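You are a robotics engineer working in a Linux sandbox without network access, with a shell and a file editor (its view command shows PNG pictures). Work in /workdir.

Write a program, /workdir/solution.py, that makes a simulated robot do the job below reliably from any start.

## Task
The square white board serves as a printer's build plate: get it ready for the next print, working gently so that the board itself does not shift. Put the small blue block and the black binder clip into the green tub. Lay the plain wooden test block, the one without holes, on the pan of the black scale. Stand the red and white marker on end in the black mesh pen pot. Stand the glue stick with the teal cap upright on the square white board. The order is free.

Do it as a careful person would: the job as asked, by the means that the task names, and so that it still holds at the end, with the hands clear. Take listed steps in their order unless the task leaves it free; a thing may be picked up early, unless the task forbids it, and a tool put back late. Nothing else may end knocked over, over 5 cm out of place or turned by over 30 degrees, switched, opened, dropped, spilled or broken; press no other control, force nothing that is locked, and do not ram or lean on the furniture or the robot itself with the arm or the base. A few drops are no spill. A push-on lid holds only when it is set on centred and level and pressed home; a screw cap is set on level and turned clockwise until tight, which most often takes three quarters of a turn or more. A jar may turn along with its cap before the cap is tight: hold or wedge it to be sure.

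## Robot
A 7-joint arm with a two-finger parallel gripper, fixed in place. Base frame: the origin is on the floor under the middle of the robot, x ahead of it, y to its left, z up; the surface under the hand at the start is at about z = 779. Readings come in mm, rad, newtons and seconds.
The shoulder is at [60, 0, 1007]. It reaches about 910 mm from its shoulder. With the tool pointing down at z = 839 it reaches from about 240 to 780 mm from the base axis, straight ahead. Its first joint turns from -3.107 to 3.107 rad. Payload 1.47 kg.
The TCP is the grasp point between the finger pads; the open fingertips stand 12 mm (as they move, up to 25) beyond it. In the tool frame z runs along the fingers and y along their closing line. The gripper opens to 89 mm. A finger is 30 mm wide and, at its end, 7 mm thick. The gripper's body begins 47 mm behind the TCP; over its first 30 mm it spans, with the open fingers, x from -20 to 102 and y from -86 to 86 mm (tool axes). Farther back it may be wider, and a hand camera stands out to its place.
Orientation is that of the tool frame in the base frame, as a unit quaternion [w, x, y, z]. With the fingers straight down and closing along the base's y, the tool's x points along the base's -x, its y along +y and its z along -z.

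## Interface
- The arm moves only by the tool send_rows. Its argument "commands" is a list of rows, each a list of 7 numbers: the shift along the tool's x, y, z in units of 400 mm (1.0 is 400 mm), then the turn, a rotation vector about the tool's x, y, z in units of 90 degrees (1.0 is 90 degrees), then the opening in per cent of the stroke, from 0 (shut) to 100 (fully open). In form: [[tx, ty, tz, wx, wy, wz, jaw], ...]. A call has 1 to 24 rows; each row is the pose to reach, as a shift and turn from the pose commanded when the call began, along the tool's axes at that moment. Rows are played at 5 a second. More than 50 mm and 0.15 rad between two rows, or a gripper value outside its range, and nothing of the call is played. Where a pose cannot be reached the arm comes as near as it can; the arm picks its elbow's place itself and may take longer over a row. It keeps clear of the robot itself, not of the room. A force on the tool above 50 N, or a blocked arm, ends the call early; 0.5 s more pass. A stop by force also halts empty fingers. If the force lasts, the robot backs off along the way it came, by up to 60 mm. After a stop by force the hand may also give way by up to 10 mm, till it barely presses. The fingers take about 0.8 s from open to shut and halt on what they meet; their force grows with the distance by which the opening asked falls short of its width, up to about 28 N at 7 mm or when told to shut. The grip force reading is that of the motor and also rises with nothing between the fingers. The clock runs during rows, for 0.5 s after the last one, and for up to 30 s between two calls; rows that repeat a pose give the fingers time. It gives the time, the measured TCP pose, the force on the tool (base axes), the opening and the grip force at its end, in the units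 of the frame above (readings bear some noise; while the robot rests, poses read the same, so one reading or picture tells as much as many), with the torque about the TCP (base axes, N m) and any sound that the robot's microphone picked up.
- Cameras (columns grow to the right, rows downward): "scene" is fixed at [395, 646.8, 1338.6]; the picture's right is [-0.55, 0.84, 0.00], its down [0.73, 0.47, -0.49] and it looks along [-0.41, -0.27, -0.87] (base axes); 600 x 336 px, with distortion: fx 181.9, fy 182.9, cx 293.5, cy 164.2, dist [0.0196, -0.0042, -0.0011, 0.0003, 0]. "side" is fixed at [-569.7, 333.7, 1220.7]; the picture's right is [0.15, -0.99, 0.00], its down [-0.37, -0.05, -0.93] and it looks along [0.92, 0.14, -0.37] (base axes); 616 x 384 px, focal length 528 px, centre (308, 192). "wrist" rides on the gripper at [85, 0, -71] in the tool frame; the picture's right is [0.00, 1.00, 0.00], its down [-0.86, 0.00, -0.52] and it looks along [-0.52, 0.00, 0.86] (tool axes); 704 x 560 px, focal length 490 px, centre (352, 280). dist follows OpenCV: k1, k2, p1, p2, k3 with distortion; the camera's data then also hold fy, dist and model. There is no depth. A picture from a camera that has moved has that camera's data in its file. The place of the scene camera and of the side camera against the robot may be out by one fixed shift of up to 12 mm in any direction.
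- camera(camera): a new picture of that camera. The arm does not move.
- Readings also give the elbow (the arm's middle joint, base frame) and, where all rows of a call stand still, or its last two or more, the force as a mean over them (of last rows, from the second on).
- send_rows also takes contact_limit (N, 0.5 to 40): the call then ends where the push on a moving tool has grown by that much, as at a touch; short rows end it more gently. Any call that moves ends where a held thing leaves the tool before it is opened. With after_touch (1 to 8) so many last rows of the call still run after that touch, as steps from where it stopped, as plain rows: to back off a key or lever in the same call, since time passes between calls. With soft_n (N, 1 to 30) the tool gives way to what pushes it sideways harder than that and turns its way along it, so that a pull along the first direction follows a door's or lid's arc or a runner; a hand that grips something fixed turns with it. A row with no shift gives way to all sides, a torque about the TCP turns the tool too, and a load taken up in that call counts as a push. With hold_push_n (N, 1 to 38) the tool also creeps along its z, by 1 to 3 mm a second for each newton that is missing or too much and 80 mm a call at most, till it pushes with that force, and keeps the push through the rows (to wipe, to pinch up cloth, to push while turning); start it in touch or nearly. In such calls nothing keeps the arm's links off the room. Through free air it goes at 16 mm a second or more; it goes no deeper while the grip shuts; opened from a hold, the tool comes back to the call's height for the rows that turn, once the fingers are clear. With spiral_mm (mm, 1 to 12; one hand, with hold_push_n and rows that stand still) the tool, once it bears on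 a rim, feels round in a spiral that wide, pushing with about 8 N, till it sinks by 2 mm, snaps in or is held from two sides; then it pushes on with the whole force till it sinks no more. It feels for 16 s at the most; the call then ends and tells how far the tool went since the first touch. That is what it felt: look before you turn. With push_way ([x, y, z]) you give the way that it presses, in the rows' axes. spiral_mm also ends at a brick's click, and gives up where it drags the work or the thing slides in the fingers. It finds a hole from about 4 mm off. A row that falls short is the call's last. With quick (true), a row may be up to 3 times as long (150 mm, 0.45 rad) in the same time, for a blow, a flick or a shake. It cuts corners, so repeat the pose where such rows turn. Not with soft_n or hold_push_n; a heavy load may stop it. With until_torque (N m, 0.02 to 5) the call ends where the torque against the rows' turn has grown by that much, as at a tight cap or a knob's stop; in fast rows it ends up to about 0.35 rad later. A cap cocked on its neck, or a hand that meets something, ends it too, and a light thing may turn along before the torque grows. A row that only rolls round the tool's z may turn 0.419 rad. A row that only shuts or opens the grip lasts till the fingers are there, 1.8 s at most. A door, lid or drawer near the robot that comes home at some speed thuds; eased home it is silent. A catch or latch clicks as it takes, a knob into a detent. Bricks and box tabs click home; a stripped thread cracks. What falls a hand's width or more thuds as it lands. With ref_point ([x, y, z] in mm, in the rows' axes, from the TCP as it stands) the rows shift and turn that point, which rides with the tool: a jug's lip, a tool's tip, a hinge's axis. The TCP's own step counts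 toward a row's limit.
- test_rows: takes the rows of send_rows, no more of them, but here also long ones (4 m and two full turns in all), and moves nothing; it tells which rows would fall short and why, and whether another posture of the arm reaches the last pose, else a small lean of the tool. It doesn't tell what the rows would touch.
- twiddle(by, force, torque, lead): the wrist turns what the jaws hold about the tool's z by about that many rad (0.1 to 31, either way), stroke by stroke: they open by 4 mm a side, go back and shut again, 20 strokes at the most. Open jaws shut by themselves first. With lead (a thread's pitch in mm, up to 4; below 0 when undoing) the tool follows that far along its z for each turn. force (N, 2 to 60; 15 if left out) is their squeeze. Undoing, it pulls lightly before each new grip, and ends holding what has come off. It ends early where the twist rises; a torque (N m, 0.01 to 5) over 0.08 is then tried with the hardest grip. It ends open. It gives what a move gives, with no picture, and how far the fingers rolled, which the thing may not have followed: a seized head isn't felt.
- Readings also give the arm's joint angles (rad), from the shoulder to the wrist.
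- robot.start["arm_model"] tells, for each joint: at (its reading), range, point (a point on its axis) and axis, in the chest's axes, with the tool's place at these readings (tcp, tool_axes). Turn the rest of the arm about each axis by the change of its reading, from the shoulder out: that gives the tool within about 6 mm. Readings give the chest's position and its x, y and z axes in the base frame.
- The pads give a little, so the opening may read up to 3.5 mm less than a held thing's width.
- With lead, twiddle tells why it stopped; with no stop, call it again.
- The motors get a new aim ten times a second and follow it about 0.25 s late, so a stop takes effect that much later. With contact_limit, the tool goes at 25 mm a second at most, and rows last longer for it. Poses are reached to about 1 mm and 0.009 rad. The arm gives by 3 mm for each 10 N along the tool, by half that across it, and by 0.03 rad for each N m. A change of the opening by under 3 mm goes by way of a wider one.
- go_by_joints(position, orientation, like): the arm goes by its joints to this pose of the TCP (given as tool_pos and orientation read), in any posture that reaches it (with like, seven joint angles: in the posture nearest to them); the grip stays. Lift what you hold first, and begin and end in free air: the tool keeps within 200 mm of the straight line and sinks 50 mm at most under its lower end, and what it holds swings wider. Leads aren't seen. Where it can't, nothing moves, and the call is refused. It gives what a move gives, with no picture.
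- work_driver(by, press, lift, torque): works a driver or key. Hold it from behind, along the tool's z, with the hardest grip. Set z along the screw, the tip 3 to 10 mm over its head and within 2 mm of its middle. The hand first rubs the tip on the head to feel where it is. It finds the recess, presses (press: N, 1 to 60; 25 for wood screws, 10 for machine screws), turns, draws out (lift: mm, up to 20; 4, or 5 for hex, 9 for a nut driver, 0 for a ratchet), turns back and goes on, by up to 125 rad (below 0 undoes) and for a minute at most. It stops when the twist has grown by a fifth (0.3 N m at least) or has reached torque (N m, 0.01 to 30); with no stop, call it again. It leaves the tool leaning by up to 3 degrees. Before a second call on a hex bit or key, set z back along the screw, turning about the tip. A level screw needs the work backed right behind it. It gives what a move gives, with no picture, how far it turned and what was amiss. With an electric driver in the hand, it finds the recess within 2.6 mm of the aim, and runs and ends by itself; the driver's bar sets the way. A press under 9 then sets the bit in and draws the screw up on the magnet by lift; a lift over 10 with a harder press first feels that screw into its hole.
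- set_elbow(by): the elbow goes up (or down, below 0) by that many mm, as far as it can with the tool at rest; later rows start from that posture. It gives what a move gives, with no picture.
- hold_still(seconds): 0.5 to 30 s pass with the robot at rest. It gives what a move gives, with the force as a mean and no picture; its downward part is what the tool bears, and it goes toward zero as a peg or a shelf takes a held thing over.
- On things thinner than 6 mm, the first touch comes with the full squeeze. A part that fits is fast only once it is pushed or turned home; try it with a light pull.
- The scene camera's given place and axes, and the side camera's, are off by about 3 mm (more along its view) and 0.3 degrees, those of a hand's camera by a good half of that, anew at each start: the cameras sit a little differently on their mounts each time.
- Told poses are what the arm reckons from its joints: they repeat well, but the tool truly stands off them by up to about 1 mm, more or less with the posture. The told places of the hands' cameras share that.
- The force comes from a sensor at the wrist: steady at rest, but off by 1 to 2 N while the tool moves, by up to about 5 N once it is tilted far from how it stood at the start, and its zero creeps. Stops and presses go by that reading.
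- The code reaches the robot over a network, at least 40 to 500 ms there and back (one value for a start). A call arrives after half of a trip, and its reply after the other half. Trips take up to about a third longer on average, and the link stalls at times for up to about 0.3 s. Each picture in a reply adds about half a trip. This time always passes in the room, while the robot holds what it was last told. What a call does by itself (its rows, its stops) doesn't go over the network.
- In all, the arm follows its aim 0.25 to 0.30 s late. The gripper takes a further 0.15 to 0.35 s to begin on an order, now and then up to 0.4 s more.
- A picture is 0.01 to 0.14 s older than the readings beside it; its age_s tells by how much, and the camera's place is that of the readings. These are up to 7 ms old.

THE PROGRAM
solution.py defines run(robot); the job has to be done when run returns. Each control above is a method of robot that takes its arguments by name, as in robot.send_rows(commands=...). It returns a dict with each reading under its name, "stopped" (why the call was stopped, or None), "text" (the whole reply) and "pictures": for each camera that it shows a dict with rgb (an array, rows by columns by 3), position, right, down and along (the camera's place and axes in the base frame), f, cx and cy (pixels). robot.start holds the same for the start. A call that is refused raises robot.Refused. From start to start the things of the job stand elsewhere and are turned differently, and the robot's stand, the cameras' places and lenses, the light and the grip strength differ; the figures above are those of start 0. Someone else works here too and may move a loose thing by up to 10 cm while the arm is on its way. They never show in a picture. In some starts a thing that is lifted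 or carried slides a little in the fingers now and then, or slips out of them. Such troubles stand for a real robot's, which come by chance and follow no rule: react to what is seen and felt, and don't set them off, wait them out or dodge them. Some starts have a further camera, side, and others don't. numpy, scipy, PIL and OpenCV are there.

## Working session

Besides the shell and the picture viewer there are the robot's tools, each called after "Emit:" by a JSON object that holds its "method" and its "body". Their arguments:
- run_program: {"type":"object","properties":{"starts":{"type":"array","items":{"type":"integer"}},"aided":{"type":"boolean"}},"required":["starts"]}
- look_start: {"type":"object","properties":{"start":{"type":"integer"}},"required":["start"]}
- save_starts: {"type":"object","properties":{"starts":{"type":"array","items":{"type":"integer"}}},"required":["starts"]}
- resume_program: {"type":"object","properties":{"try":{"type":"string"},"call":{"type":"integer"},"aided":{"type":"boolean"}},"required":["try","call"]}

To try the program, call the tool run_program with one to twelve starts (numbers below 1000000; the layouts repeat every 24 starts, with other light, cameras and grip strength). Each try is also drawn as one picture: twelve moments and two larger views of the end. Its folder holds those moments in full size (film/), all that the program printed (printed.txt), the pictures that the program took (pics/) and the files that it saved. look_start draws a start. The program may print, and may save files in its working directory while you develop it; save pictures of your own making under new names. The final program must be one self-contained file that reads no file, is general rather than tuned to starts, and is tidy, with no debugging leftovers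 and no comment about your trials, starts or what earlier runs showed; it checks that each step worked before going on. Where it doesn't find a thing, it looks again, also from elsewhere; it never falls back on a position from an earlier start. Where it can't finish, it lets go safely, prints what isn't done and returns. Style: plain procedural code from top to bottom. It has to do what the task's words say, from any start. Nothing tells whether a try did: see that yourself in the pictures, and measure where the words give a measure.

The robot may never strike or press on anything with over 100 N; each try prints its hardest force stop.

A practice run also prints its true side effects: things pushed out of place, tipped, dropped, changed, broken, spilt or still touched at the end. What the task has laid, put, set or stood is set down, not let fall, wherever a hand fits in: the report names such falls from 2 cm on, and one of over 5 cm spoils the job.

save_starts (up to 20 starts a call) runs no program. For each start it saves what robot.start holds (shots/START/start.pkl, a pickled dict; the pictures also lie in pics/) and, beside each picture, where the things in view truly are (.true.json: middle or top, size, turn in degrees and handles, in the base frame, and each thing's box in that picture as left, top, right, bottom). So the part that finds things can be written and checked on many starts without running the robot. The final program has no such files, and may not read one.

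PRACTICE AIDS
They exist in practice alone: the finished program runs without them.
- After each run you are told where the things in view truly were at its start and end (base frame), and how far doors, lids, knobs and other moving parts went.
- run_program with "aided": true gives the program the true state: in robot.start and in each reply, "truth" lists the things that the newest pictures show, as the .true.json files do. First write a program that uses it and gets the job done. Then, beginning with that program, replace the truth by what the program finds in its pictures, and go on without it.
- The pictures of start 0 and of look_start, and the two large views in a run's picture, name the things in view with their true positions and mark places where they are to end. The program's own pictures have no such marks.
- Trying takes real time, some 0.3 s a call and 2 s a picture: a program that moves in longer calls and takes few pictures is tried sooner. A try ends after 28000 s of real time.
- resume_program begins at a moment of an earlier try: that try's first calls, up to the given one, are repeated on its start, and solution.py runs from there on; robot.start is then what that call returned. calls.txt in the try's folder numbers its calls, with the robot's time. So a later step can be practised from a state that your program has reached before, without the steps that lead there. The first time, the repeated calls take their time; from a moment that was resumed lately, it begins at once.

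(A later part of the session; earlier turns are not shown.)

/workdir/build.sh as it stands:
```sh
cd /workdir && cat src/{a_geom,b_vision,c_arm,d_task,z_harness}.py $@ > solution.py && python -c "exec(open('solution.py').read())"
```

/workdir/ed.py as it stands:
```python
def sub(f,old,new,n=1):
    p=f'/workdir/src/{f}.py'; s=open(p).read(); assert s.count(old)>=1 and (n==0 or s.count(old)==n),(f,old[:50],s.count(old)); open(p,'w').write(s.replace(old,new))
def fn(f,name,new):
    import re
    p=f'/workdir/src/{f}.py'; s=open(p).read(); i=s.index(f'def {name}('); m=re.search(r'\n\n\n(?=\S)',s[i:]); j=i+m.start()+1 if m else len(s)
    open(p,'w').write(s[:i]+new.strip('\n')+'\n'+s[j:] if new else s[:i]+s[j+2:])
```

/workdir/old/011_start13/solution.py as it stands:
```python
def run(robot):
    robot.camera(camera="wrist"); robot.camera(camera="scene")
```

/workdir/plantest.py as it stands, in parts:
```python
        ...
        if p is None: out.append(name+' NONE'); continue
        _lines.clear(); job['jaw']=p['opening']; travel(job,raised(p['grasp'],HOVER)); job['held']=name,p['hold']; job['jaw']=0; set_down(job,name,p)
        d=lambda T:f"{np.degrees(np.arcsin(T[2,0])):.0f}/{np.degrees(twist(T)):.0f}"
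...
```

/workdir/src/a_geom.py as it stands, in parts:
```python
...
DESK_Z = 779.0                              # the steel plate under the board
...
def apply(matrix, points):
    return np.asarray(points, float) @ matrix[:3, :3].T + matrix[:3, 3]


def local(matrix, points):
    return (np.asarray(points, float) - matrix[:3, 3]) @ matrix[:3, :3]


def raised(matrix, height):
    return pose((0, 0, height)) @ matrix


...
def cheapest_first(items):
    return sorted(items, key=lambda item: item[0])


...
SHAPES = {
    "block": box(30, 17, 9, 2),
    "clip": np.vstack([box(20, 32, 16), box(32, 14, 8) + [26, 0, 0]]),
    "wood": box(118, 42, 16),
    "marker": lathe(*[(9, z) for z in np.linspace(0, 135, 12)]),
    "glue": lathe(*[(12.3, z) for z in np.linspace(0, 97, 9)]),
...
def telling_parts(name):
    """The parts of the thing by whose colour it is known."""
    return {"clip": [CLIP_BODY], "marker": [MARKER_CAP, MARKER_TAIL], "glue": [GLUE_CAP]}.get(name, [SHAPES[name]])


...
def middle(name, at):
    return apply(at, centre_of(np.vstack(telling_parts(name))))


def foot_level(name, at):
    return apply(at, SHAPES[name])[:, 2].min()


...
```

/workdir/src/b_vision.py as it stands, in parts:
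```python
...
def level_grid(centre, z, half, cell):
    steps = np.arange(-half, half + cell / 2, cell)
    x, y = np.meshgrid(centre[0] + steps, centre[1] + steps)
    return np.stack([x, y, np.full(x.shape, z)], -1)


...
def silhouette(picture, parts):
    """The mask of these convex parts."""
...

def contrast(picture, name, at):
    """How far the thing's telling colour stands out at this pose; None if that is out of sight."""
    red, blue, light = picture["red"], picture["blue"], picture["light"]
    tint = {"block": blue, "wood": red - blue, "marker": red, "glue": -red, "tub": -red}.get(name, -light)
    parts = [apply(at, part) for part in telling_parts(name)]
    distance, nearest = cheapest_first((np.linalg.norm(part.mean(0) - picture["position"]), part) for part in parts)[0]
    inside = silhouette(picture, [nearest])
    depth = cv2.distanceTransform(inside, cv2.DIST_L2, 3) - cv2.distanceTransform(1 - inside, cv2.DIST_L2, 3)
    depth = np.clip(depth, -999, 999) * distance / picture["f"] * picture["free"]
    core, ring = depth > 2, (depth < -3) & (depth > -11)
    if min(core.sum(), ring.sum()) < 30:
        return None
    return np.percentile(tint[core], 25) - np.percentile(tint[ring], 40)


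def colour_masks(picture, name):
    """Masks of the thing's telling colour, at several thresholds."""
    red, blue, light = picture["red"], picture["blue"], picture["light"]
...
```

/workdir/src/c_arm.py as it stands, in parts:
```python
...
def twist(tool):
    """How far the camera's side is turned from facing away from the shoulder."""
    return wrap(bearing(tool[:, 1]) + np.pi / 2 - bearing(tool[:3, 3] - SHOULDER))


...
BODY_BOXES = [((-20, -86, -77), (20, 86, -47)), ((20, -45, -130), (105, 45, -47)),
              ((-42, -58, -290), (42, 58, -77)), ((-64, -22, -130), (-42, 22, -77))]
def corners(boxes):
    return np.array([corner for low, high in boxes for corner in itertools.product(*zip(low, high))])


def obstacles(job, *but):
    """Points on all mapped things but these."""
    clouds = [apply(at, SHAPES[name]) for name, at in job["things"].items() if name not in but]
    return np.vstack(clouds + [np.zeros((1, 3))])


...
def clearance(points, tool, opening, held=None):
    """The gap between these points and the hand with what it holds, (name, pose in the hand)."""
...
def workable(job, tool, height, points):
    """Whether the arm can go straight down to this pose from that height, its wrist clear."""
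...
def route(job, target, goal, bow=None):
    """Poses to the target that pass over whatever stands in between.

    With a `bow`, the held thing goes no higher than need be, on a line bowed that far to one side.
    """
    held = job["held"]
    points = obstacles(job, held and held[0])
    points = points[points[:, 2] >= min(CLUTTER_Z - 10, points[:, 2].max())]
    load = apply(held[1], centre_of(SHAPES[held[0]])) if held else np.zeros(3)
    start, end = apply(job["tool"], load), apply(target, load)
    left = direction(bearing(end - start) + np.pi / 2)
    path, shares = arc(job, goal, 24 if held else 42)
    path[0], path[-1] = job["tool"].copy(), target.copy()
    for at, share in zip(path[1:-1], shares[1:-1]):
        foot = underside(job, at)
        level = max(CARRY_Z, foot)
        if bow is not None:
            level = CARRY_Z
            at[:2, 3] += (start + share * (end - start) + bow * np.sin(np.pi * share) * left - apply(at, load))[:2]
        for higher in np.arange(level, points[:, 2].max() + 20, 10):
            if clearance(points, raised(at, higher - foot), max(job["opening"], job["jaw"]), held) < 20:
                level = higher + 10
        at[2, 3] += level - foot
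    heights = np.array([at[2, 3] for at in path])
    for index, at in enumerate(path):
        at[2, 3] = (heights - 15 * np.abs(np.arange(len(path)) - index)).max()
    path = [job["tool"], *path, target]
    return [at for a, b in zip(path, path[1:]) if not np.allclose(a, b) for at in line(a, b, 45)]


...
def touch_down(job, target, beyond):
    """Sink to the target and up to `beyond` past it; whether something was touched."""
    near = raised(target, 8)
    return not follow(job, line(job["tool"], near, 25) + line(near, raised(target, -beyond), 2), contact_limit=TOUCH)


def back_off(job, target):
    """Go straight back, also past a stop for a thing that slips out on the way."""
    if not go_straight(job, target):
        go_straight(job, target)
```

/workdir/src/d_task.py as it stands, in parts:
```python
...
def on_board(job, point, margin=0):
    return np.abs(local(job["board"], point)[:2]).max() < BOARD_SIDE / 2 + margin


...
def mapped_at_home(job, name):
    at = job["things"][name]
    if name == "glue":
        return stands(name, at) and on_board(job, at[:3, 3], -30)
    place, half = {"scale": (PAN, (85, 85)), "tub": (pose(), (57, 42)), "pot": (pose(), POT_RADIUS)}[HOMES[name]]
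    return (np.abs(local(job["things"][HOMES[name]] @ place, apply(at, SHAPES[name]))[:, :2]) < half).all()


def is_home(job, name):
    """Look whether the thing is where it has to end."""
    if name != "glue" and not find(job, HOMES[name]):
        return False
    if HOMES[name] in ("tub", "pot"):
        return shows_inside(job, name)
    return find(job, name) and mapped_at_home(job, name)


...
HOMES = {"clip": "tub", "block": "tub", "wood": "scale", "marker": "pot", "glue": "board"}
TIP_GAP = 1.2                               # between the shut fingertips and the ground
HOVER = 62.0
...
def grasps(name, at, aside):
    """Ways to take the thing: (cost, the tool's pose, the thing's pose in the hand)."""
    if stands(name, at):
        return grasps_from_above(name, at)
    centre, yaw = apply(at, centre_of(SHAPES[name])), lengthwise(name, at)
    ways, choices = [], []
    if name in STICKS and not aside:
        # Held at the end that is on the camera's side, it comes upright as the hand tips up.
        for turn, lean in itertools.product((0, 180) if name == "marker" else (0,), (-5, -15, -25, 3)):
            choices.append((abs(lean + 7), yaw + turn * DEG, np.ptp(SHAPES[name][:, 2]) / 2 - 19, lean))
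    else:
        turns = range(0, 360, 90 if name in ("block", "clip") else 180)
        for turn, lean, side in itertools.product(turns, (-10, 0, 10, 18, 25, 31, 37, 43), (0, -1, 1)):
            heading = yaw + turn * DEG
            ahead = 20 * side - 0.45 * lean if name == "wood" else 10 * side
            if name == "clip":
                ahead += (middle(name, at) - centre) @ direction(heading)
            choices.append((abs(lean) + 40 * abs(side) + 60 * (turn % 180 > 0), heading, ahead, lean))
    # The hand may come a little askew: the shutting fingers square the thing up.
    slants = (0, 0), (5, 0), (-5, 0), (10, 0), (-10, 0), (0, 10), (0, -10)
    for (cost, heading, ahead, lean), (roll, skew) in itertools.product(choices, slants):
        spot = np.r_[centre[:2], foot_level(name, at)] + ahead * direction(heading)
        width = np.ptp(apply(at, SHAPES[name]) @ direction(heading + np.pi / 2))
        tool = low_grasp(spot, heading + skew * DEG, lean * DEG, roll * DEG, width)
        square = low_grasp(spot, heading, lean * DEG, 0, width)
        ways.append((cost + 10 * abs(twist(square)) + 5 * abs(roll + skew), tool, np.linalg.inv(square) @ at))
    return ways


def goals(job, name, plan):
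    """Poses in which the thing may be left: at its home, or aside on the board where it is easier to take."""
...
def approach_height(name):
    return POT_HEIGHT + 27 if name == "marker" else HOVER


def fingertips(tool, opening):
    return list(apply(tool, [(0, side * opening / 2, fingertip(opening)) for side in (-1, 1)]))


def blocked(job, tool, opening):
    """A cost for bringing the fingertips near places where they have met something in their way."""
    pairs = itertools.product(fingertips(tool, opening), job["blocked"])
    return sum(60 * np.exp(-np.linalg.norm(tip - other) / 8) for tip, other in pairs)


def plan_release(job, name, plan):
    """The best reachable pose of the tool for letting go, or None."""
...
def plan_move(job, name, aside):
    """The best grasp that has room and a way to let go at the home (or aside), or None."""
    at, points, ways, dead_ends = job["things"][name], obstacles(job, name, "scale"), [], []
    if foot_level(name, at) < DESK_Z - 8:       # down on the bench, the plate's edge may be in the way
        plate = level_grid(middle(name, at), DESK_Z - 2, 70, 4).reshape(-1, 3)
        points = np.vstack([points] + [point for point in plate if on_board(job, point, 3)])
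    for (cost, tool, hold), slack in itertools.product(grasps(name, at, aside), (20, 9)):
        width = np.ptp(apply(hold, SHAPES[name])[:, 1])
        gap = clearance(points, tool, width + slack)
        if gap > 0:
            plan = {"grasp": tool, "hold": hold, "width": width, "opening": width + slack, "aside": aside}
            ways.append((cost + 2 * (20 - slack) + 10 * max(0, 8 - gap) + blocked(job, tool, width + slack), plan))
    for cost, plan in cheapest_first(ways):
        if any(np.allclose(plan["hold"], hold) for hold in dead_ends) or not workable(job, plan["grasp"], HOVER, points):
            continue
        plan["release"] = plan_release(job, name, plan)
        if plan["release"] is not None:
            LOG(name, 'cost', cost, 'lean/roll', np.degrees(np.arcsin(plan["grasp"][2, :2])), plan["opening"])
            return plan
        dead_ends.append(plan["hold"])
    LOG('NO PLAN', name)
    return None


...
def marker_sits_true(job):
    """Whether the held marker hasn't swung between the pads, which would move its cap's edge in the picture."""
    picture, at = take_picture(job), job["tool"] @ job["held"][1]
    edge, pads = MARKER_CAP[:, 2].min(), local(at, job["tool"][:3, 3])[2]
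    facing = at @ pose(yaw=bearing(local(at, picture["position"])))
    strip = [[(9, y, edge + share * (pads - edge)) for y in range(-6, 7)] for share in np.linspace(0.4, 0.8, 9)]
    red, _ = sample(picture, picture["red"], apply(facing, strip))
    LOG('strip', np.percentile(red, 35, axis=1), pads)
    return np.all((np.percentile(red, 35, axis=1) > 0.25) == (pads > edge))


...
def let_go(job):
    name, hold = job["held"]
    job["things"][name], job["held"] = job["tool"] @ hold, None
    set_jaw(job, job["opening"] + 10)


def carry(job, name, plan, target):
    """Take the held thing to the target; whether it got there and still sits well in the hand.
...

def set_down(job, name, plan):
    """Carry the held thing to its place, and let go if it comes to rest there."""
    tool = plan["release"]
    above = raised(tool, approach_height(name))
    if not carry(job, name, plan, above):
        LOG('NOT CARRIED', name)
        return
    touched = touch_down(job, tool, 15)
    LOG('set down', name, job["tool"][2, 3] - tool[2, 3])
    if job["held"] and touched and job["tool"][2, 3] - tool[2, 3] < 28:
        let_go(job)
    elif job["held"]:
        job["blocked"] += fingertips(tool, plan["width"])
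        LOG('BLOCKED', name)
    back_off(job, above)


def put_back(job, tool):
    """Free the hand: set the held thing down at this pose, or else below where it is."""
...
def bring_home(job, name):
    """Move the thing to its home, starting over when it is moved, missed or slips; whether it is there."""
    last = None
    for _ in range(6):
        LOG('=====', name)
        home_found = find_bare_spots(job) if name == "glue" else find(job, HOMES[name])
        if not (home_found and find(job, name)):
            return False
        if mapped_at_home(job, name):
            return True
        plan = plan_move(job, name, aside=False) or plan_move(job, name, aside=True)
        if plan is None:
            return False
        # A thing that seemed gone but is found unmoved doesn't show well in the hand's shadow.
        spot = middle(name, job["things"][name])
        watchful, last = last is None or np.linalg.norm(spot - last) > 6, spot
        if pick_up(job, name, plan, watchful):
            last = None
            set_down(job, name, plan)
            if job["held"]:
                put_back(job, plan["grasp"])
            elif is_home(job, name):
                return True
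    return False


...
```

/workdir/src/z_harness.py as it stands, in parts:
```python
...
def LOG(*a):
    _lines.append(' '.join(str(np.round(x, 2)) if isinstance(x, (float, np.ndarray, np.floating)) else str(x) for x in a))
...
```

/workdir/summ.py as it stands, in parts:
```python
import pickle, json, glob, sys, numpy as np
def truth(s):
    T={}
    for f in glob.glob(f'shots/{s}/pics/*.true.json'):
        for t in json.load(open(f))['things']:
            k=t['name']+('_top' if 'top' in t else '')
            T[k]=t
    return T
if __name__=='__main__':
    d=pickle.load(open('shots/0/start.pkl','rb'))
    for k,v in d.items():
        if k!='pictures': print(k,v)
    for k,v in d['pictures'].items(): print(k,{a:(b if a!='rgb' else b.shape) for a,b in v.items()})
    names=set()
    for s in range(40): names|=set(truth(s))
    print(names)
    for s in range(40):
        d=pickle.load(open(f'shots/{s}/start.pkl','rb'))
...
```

```bash
cd /workdir && python - <<'EOF'
from ed import *
fn('b_vision','contrast','''
def contrast(picture, name, at):
    """How far the thing's telling colour stands out at this pose; None if that is out of sight."""
    red, blue, light = picture["red"], picture["blue"], picture["light"]
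    tint = {"block": blue, "wood": red - blue, "marker": red, "glue": -red}.get(name, -light)
    values = []
    for part in telling_parts(name):
        points = apply(at, part)
        inside = silhouette(picture, [points])
        inward, outward = [cv2.distanceTransform(mask, cv2.DIST_L2, 3) for mask in (inside, 1 - inside)]
        pixel = np.linalg.norm(points.mean(0) - picture["position"]) / picture["f"]
        depth = np.clip(inward - outward, -999, 999) * pixel * picture["free"]
        core, ring = depth > 2, (depth < -3) & (depth > -11)
        if min(core.sum(), ring.sum()) >= 30:
            values.append(np.percentile(tint[core], 25) - np.percentile(tint[ring], 40))
    return max(values, default=None)
''')
sub('d_task','np.percentile(red, 35, axis=1) > 0.25','np.percentile(red, 35, axis=1) > 0.14')
# route ramp
sub('c_arm','''    path[0], path[-1] = job["tool"].copy(), target.copy()
    for at, share in zip(path[1:-1], shares[1:-1]):''','''    path[0], path[-1] = job["tool"].copy(), target.copy()
    ramps = np.zeros(len(path))
    for index in range(1, len(path) - 1):
        at, share = path[index], shares[index]''')
sub('c_arm','''        for higher in np.arange(level, points[:, 2].max() + 20, 10):
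            if clearance(points, raised(at, higher - foot), max(job["opening"], job["jaw"]), held) < 20:
                level = higher + 10
        at[2, 3] += level - foot
    heights = np.array([at[2, 3] for at in path])
    for index, at in enumerate(path):
        at[2, 3] = (heights - 15 * np.abs(np.arange(len(path)) - index)).max()
''','''        at[2, 3] += level - foot
        for lift in np.arange(0, points[:, 2].max() + 20 - level, 10):
            if clearance(points, raised(at, lift), max(job["opening"], job["jaw"]), held) < 20:
                ramps = np.maximum(ramps, at[2, 3] + lift + 10 - 15 * np.abs(np.arange(len(path)) - index))
    for at, height in zip(path, ramps):
        at[2, 3] = max(at[2, 3], height)
''')
# marker: barrel preferred
sub('d_task','''        # Held at the end that is on the camera's side, it comes upright as the hand tips up.
''','''        # Held at the end that is on the camera's side, it comes upright as the hand tips up.
        # The marker's tail gives the better hold, since its cap has a pocket clip.
''')
sub('d_task','choices.append((abs(lean + 7), yaw','choices.append((abs(lean + 7) + 25 * (turn == 0), yaw')
# edge grasps + swept clearance
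sub('d_task','(-10, 0, 10, 18, 25, 31, 37, 43), (0, -1, 1))','(-10, 0, 10, 18, 25, 31, 37, 43), (0, -1, 1, -1.7, 1.7))')
sub('d_task','''    for (cost, tool, hold), slack in itertools.product(grasps(name, at, aside), (20, 9)):
        width = np.ptp(apply(hold, SHAPES[name])[:, 1])
        gap = clearance(points, tool, width + slack)
        if gap > 0:
            plan = {"grasp": tool, "hold": hold, "width": width, "opening": width + slack, "aside": aside}
            ways.append((cost + 2 * (20 - slack) + 10 * max(0, 8 - gap) + blocked(job, tool, width + slack), plan))
''','''    # The hand comes straight down, so it can't get under anything.
    near = points[np.linalg.norm(points - middle(name, at), axis=1) < 150]
    shaded = np.vstack([points] + [near - [0, 0, drop] for drop in np.arange(15, HOVER, 15)])
    for (cost, tool, hold), slack in itertools.product(grasps(name, at, aside), (20, 9)):
        width = np.ptp(apply(hold, SHAPES[name])[:, 1])
        gap, misses = clearance(shaded, tool, width + slack), blocked(job, tool, width + slack)
        if gap > 1 and misses < 200:
            plan = {"grasp": tool, "hold": hold, "width": width, "opening": width + slack, "aside": aside}
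            ways.append((cost + 2 * (20 - slack) + 10 * max(0, 8 - gap) + misses, plan))
''')
fn('d_task','set_down','''
def set_down(job, name, plan):
    """Carry the held thing to its place, and let go if it comes to rest there; whether it did."""
    tool = plan["release"]
    above = raised(tool, approach_height(name))
    if not carry(job, name, plan, above):
        LOG('NOT CARRIED', name)
        return False
    rests = touch_down(job, tool, 15) and job["tool"][2, 3] - tool[2, 3] < 28 and bool(job["held"])
    LOG('set down', name, job["tool"][2, 3] - tool[2, 3])
    if rests:
        let_go(job)
    elif job["held"]:
        job["blocked"] += fingertips(tool, plan["width"])
        LOG('BLOCKED', name)
    back_off(job, above)
    return rests
''')
sub('d_task','''    last = None
    for _ in range(6):''','''    last, walled_in = None, HOMES[name] in VESSELS
    for _ in range(8):''')
sub('d_task','''        if mapped_at_home(job, name):
            return True
        plan''','''        if walled_in and mapped_at_home(job, name):
            return True
        plan''')
sub('d_task','''            set_down(job, name, plan)
            if job["held"]:
                put_back(job, plan["grasp"])
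            elif is_home(job, name):''','''            rests = set_down(job, name, plan)
            if job["held"]:
                put_back(job, plan["grasp"])
            elif (rests or walled_in) and is_home(job, name):''')
sub('d_task','in ("tub", "pot")','in VESSELS',0)
sub('d_task','''TIP_GAP = 1.2 ''','''VESSELS = "tub", "pot"
TIP_GAP = 1.2 ''')
EOF
bash build.sh && time python plantest.py 2>&1 | cut -c1-200
```

```text
0 c 0/-18>0/-115 g6 n35|b 0/59>0/-23 g5 n34|w 25/69>25/24 n15|m -5/157>85/85 n42 w[985. 985.]|g 10/0>10/1 n18 sh 47 7
1 c 0/39>0/-95 g6 n44|b 0/-88>0/-3 g5 n36|w 18/-84>18/-29 n16|m -5/-112>85/-61 n44 w[985. 985.]|g 20/0>20/2 n24 sh 29 7
2 c 0/-16>0/-28 g6 n27|b 0/62>0/-122 g5 n58|w 18/72>18/41 n16|m -5/177>85/88 n48 w[989. 989.]|g 0/0>0/-1 n16 sh 33 7
3 c 0/-77>0/175 g6 n73|b 0/59>0/-98 g5 n52|w 25/69>25/24 n15|m -5/-14>85/-23 n39 w[993. 993.]|g 0/0>0/-1 n22 sh 60 7
4 c 0/-73>0/-127 g6 n28|b 0/62>0/-34 g5 n35|w 31/71>31/-4 n16|m -5/27>85/41 n43 w[990. 990.]|g 10/0>10/1 n17 sh 96 6
5 c 0/87>0/96 g6 n21|b 0/66>0/-176 g5 n69|w 25/75>25/-2 n16|m -5/-144>85/-70 n44 w[989. 989.]|g 20/0>20/0 n21 sh 42 7
6 c 0/-7>0/-95 g6 n39|b 0/82>0/-6 g5 n38|w 25/83>25/25 n15|m -5/-160>85/-82 n43 w[978. 978.]|g 0/0>0/5 n12 sh 27 6
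7 c 0/-1>0/-97 g6 n32|b 0/59>0/172 g5 n40|w 25/69>25/24 n15|m -5/-129>85/-72 n41 w[989. 989.]|g 20/135>20/68 n22 sh 47 7
8 c 0/64>0/-50 g6 n40|b 0/59>0/-142 g5 n61|w 25/69>25/24 n15|m -5/156>85/78 n43 w[991. 991.]|g 20/0>20/-1 n15 sh 36 6
9 c 0/20>0/-46 g6 n34|b 0/62>0/-137 g5 n63|w 18/72>18/41 n16|m -5/96>85/58 n40 w[990. 990.]|g 0/0>0/-1 n23 sh 68 6
10 c 0/53>0/-107 g6 n48|b 0/62>0/163 g5 n40|w 18/72>18/41 n16|m -5/-147>85/-85 n43 w[992. 992.]|g 20/0>20/-1 n30 sh 80 7
11 c 0/17>0/37 g6 n20|b 0/59>0/-56 g5 n40|w 25/69>25/24 n15|m -5/15>85/21 n44 w[993. 993.]|g 20/0>20/1 n20 sh 65 6
12 c 0/10>0/-127 g6 n45|b 0/55>0/-36 g5 n37|w 18/66>18/36 n16|m -5/19>85/100 n56 w[993. 993.]|g 0/0>0/-1 n19 sh 49 7
13 c 0/-75>0/176 g6 n76|b 0/66>0/-98 g5 n56|w 25/75>25/-2 n16|m 3/-11>87/-74 g11 n46 w[958. 958.]|g 0/0>0/0 n29 sh 34 7
14 c 0/31>0/-122 g6 n46|b 0/62>0/-36 g5 n39|w 31/71>31/-4 n16|m -5/138>85/74 n40 w[977. 977.]|g 10/0>10/-0 n24 sh 117 7
15 c 0/86>0/20 g6 n31|b 0/62>0/106 g5 n31|w 18/72>18/41 n17|m -5/24>85/88 n54 w[991. 991.]|g 0/0>0/-2 n19 sh 46 7
16 c 0/60>0/-48 g6 n39|b 0/65>0/-139 g5 n60|w 25/74>25/28 n15|m 3/25>87/70 g11 n47 w[958. 958.]|g 0/0>0/2 n26 sh 56 7
17 c 0/16>0/-87 g6 n41|b 0/66>0/-178 g5 n72|w 25/75>25/-2 n16|m -5/138>85/74 n48 w[987. 987.]|g 20/0>20/-1 n17 sh 46 6
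18 c 0/84>0/-110 g6 n49|b 0/55>0/-20 g5 n30|w 18/66>18/36 n15|m -5/2>85/70 n47 w[990. 990.]|g 0/0>0/0 n16 sh 78 7
19 c 0/29>0/-55 g6 n31|b 0/62>0/-149 g5 n64|w 18/72>18/41 n16|m -5/75>85/52 n40 w[990. 990.]|g 0/0>0/1 n25 sh 65 7
20 c 0/51>0/-58 g6 n44|b 0/65>0/-149 g5 n67|w 25/74>25/28 n16|m -5/-16>85/-86 n48 w[990. 990.]|g 0/0>0/-0 n14 sh 32 7
21 c 0/55>0/-109 g6 n51|b 0/59>0/-20 g5 n34|w 25/69>25/24 n15|m -5/-41>85/-66 n37 w[989. 989.]|g 0/0>0/1 n25 sh 66 7
22 c 0/-21>0/-54 g6 n28|b 0/62>0/-144 g5 n60|w 31/71>31/-4 n16|m -5/18>85/51 n42 w[988. 988.]|g 38/0>38/-0 n22 sh 65 7
23 c 0/-43>0/-120 g6 n30|b 0/62>0/-27 g5 n33|w 31/71>31/-4 n16|m -5/-4>85/68 n47 w[989. 989.]|g 10/0>10/0 n23 sh 93 7
real	2m43.344s
user	2m43.248s
sys	0m0.046s
```

```bash
cd /workdir && python - <<'EOF'
from ed import *
sub('d_task','''    for cost, plan in cheapest_first(ways):
        if any(np.allclose(plan["hold"], hold) for hold in dead_ends) or not workable(job, plan["grasp"], HOVER, points):
            continue
        plan["release"] = plan_release(job, name, plan)
        if plan["release"] is not None:
            LOG(name, 'cost', cost, 'lean/roll', np.degrees(np.arcsin(plan["grasp"][2, :2])), plan["opening"])
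            return plan
        dead_ends.append(plan["hold"])
    LOG('NO PLAN', name)
    return None
''','''    best, least = None, np.inf
    for cost, plan in cheapest_first(ways):
        hopeless = cost >= least or any(np.allclose(plan["hold"], hold) for hold in dead_ends)
        if hopeless or not workable(job, plan["grasp"], HOVER, points):
            continue
        plan["release"] = plan_release(job, name, plan)
        if plan["release"] is None:
            dead_ends.append(plan["hold"])
            continue
        cost += 10 * abs(twist(plan["release"]) - twist(plan["grasp"]))
        if cost < least:
            best, least = plan, cost
    LOG(name, 'cost', least, 'lean/roll', np.degrees(np.arcsin(best["grasp"][2, :2])), best["opening"]) if best else LOG('NO PLAN', name)
    return best
''')
EOF
bash build.sh && time python plantest.py 2>&1 | cut -c1-200
```

```text
0 c 0/-18>0/-115 g6 n35|b 0/59>0/-23 g5 n34|w 25/69>25/24 n15|m -5/-20>85/-56 n40 w[990. 990.]|g 10/0>10/1 n18 sh 47 7
1 c 10/39>10/88 g5 n33|b 0/-88>0/-3 g5 n36|w 18/-84>18/-29 n16|m -5/-112>85/-61 n44 w[985. 985.]|g 20/0>20/2 n24 sh 29 8
2 c 0/-16>0/-28 g6 n27|b 0/-118>0/-122 g5 n25|w 18/72>18/41 n16|m -5/177>85/88 n48 w[989. 989.]|g 0/0>0/-1 n16 sh 33 7
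3 c 10/-77>10/-4 g4 n36|b 10/59>10/82 g5 n24|w 25/69>25/24 n15|m -5/-14>85/-23 n40 w[993. 993.]|g 0/0>0/-1 n22 sh 48 7
4 c 0/-73>0/-127 g6 n28|b 0/62>0/-34 g5 n35|w 31/71>31/-4 n16|m -5/27>85/41 n43 w[990. 990.]|g 10/0>10/1 n17 sh 96 7
5 c 0/87>0/96 g6 n21|b 0/-114>0/-176 g5 n31|w 25/75>25/-2 n16|m -5/31>85/72 n47 w[989. 989.]|g 20/0>20/0 n21 sh 42 8
6 c 0/-7>0/-95 g6 n39|b 0/82>0/-6 g5 n38|w 25/83>25/25 n15|m -5/-160>85/-82 n43 w[978. 978.]|g 0/0>0/5 n12 sh 27 8
7 c 0/-1>0/-97 g6 n32|b 0/59>0/172 g5 n40|w 25/69>25/24 n15|m -5/-129>85/-72 n41 w[989. 989.]|g 20/135>20/68 n22 sh 47 8
8 c 0/64>0/-50 g6 n40|b 10/59>10/38 g5 n24|w 25/69>25/24 n15|m -5/156>85/78 n43 w[991. 991.]|g 20/0>20/-1 n15 sh 3 7
9 c 0/20>0/-46 g6 n34|b 0/-118>0/-137 g5 n27|w 18/72>18/41 n16|m -5/96>85/58 n40 w[990. 990.]|g 0/0>0/-1 n23 sh 68 7
10 c 0/-127>0/-110 g6 n31|b 0/62>0/163 g5 n40|w 18/72>18/41 n16|m -5/-147>85/-85 n43 w[992. 992.]|g 20/0>20/-1 n30 sh 80 7
11 c 0/17>0/37 g6 n20|b 0/59>0/-56 g5 n40|w 25/69>25/24 n15|m -5/15>85/21 n44 w[993. 993.]|g 20/0>20/1 n20 sh 65 7
12 c 0/10>0/-127 g6 n45|b 0/55>0/-36 g5 n37|w 18/66>18/36 n16|m -5/19>85/100 n56 w[993. 993.]|g 0/0>0/-1 n19 sh 49 7
13 c 10/-75>10/-4 g4 n39|b 0/-114>0/-98 g5 n27|w 25/75>25/-2 n16|m 3/-11>87/-74 g11 n46 w[958. 958.]|g 0/0>0/0 n30 sh 21 7
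14 c 18/31>18/54 g1 n30|b 0/62>0/-33 g5 n37|w 31/71>31/-4 n16|m -5/138>85/74 n40 w[977. 977.]|g 10/0>10/-0 n24 sh 81 7
15 c 0/86>0/20 g6 n31|b 0/62>0/106 g5 n31|w 18/72>18/41 n17|m -5/24>85/88 n54 w[991. 991.]|g 0/0>0/-2 n19 sh 46 7
16 c 0/60>0/-48 g6 n39|b 0/-115>0/-139 g5 n23|w 25/74>25/28 n15|m 3/25>87/70 g11 n47 w[958. 958.]|g 0/0>0/2 n26 sh 56 7
17 c 0/16>0/-87 g6 n41|b 0/-114>0/-178 g5 n34|w 25/75>25/-2 n16|m -5/138>85/74 n48 w[987. 987.]|g 20/0>20/-1 n17 sh 46 7
18 c 18/84>18/67 g1 n28|b 0/55>0/-20 g5 n30|w 18/66>18/36 n15|m -5/2>85/70 n47 w[990. 990.]|g 0/0>0/0 n16 sh 69 8
19 c 0/29>0/-55 g6 n31|b 0/-118>0/-149 g5 n26|w 18/72>18/41 n16|m -5/75>85/52 n40 w[990. 990.]|g 0/0>0/1 n25 sh 65 8
  bad wood [740. 377. 874.] [ 0.53  1.31 -0.72  0.37  0.97  1.38 -1.  ]
20 c 0/51>0/-58 g6 n44|b 0/-115>0/-149 g5 n29|w 25/74>25/28 n16 BAD|m -5/-16>85/-86 n46 w[990. 990.]|g 0/0>0/-0 n13 sh 32 7
21 c 0/-125>0/-112 g6 n24|b 0/59>0/-20 g5 n34|w 25/69>25/24 n15|m -5/-41>85/-66 n37 w[989. 989.]|g 0/0>0/1 n25 sh 66 8
22 c 0/-21>0/-54 g6 n28|b 0/-118>0/-144 g5 n22|w 31/71>31/-4 n16|m -5/18>85/51 n42 w[988. 988.]|g 38/0>38/-0 n21 sh 65 7
23 c 0/-43>0/-120 g6 n30|b 0/62>0/-27 g5 n33|w 31/71>31/-4 n16|m -5/-4>85/68 n47 w[989. 989.]|g 10/0>10/0 n23 sh 93 8
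real	2m55.718s
user	2m55.811s
sys	0m0.044s
```

```bash
cd /workdir && python - <<'EOF'
from ed import *
fn('d_task','plan_release','''
def releases(job, name, plan):
    """Reachable poses of the tool for letting go, as (cost, pose), the best first."""
    walls = obstacles(job, name, "scale", "block", "clip")
    contents = obstacles(job, name, "scale", "tub")     # the block or the clip may lie on the other if need be
    ways = []
    for goal in goals(job, name, plan):
        tool = goal @ np.linalg.inv(plan["hold"])
        gap, room = [min(10, clearance(points, raised(tool, 6), plan["width"] + 10, (name, plan["hold"])))
                     for points in (walls, contents)]
        cost = 2 * abs(twist(tool) - twist(plan["grasp"]) / 2) + 60 / (gap + 1) + 60 / (room + 1)
        cost += blocked(job, tool, plan["width"])
        if HOMES[name] == "tub":    # the hand overhangs: keep it towards the board, where the air is known to be free
            cost += np.abs(local(job["board"], apply(tool, corners(BODY_BOXES)))[:, :2]).max() / 2
        if gap > 0:
            ways.append((cost, tool))
    return (way for way in cheapest_first(ways) if workable(job, way[1], approach_height(name), walls))


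def pickups(job, name, aside):
    """Reachable grasps with room for the fingers, as (cost, plan), the best first."""
    at, points, ways = job["things"][name], obstacles(job, name, "scale"), []
    if foot_level(name, at) < DESK_Z - 8:       # down on the bench, the plate's edge may be in the way
        plate = level_grid(middle(name, at), DESK_Z - 2, 70, 4).reshape(-1, 3)
        points = np.vstack([points] + [point for point in plate if on_board(job, point, 3)])
    # The hand comes straight down, so it can't get under anything.
    near = points[np.linalg.norm(points - middle(name, at), axis=1) < 150]
    points = np.vstack([points] + [near - [0, 0, drop] for drop in np.arange(15, HOVER, 15)])
    for (cost, tool, hold), slack in itertools.product(grasps(name, at, aside), (20, 9)):
        width = np.ptp(apply(hold, SHAPES[name])[:, 1])
        gap, misses = clearance(points, tool, width + slack), blocked(job, tool, width + slack)
        if gap > 1 and misses < 200:
            plan = {"grasp": tool, "hold": hold, "width": width, "opening": width + slack, "aside": aside}
            ways.append((cost + 2 * (20 - slack) + 10 * max(0, 8 - gap) + misses, plan))
    return (way for way in cheapest_first(ways) if workable(job, way[1]["grasp"], HOVER, points))
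''')
fn('d_task','plan_move','''
def plan_move(job, name, aside):
    """The best pair of a grasp and a way to let go at the home (or aside), or None."""
    plans, dead_ends = [], []
    for cost, plan in pickups(job, name, aside):
        if any(np.allclose(plan["hold"], hold) for hold in dead_ends):
            continue
        more, plan["release"] = next(releases(job, name, plan), (None, None))
        if more is None:
            dead_ends.append(plan["hold"])
            continue
        plans.append((cost + more + 10 * abs(twist(plan["release"]) - twist(plan["grasp"])), plan))
        if len(plans) == 10:
            break
    LOG(name, 'cost', cheapest_first(plans)[0][0], 'lean/roll', np.degrees(np.arcsin(cheapest_first(plans)[0][1]["grasp"][2, :2])), cheapest_first(plans)[0][1]["opening"]) if plans else LOG('NO PLAN', name)
    return cheapest_first(plans)[0][1] if plans else None
''')
EOF
bash build.sh && time python plantest.py 2>&1 | cut -c1-200
```

```text
0 c 0/-18>0/-115 g6 n35|b 0/59>0/-23 g5 n34|w 25/69>25/24 n15|m -5/-20>85/-56 n40 w[990. 990.]|g 10/0>10/1 n18 sh 47 10
1 c 0/-141>0/-92 g6 n33|b 0/-88>0/-3 g5 n36|w 18/-84>18/-29 n16|m -5/-112>85/-61 n44 w[985. 985.]|g 20/0>20/2 n24 sh 29 10
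2 c 10/-16>10/-28 g4 n27|b 0/-118>0/-122 g5 n25|w 18/72>18/41 n16|m -5/177>85/88 n48 w[989. 989.]|g 0/0>0/-1 n16 sh 33 10
3 c 0/103>0/176 g6 n36|b 0/-121>0/-98 g5 n24|w 25/69>25/24 n15|m -5/-14>85/-23 n39 w[993. 993.]|g 0/0>0/-1 n22 sh 60 10
4 c 0/-73>0/-127 g6 n28|b 0/62>0/-34 g5 n35|w 37/71>37/26 n15|m -5/27>85/41 n43 w[990. 990.]|g 10/0>10/1 n17 sh 96 11
5 c 0/-93>0/-84 g6 n21|b 0/-114>0/-176 g5 n31|w 31/75>31/29 n15|m -5/-144>85/-70 n44 w[989. 989.]|g 20/0>20/0 n21 sh 42 11
6 c 0/-7>0/-95 g6 n39|b 0/82>0/-6 g5 n38|w 25/83>25/25 n15|m -5/-160>85/-82 n43 w[978. 978.]|g 0/0>0/5 n12 sh 27 10
7 c 0/-1>0/-97 g6 n32|b 0/59>0/172 g5 n40|w 25/69>25/24 n15|m -5/-129>85/-72 n41 w[989. 989.]|g 20/135>20/68 n22 sh 47 12
8 c 0/-116>0/-52 g6 n32|b 0/-121>0/-142 g5 n24|w 25/69>25/24 n15|m -5/156>85/78 n44 w[991. 991.]|g 20/0>20/-1 n15 sh 36 10
9 c 0/20>0/-46 g6 n34|b 0/-118>0/-137 g5 n27|w 18/72>18/41 n16|m -5/96>85/58 n40 w[990. 990.]|g 0/0>0/-1 n23 sh 68 10
10 c 0/-127>0/-110 g6 n31|b 0/62>0/163 g5 n40|w 18/72>18/41 n16|m -5/-147>85/-85 n43 w[992. 992.]|g 20/0>20/-1 n30 sh 80 10
11 c 0/-163>0/-143 g6 n20|b 0/-121>0/-56 g5 n28|w 25/69>25/24 n15|m -5/15>85/21 n44 w[993. 993.]|g 20/0>20/1 n20 sh 68 10
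12 c 0/10>0/-127 g6 n45|b 0/55>0/-36 g5 n37|w 18/66>18/36 n16|m -5/19>85/100 n56 w[993. 993.]|g 0/0>0/-1 n19 sh 49 11
13 c 0/105>0/176 g6 n39|b 0/-114>0/-98 g5 n27|w 31/75>31/29 n15|m 3/-11>87/-74 g11 n46 w[958. 958.]|g 0/0>0/0 n29 sh 34 10
14 c 0/31>0/-122 g6 n46|b 0/62>0/-36 g5 n39|w 37/71>37/26 n15|m -5/138>85/74 n40 w[977. 977.]|g 10/0>10/-0 n24 sh 117 10
15 c 0/-94>0/-160 g6 n31|b 0/62>0/106 g5 n31|w 18/72>18/41 n15|m -5/24>85/88 n53 w[991. 991.]|g 0/0>0/-2 n19 sh 49 10
16 c 0/60>0/134 g6 n31|b 0/-115>0/-139 g5 n23|w 25/74>25/28 n15|m 3/25>87/70 g11 n47 w[958. 958.]|g 0/0>0/2 n26 sh 56 10
17 c 0/16>0/-87 g6 n41|b 0/-114>0/-178 g5 n34|w 31/75>31/29 n15|m -5/138>85/74 n48 w[987. 987.]|g 20/0>20/-1 n17 sh 46 10
18 c 0/84>0/-110 g6 n49|b 0/55>0/160 g5 n36|w 18/66>18/36 n15|m -5/2>85/70 n47 w[990. 990.]|g 0/0>0/0 n16 sh 78 11
19 c 0/29>0/-55 g6 n31|b 0/-118>0/-149 g5 n26|w 18/72>18/41 n16|m -5/75>85/52 n40 w[990. 990.]|g 0/0>0/1 n25 sh 65 10
20 c 0/51>0/125 g6 n37|b 0/-115>0/-149 g5 n29|w 25/74>25/28 n16|m -5/162>85/87 n47 w[990. 990.]|g 0/0>0/-0 n13 sh 32 10
21 c 0/-125>0/-112 g6 n24|b 0/59>0/160 g5 n37|w 25/69>25/24 n15|m -5/-41>85/-66 n37 w[989. 989.]|g 0/0>0/1 n25 sh 66 11
22 c 0/-21>0/-54 g6 n28|b 0/-118>0/-144 g5 n22|w 37/71>37/26 n15|m -5/18>85/51 n42 w[988. 988.]|g 38/0>38/-0 n21 sh 65 11
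23 c 0/-43>0/-120 g6 n30|b 0/62>0/-27 g5 n33|w 37/71>37/26 n15|m -5/-4>85/68 n47 w[989. 989.]|g 10/0>10/0 n22 sh 93 10
real	4m9.484s
user	4m9.559s
sys	0m0.067s
```

```bash
cd /workdir && python - <<'EOF'
from ed import *
sub('d_task','cost + more + 10 * abs','cost + more + 8 * abs')
EOF
bash build.sh src/z_faults.py && echo ok
```

```text
ok
```

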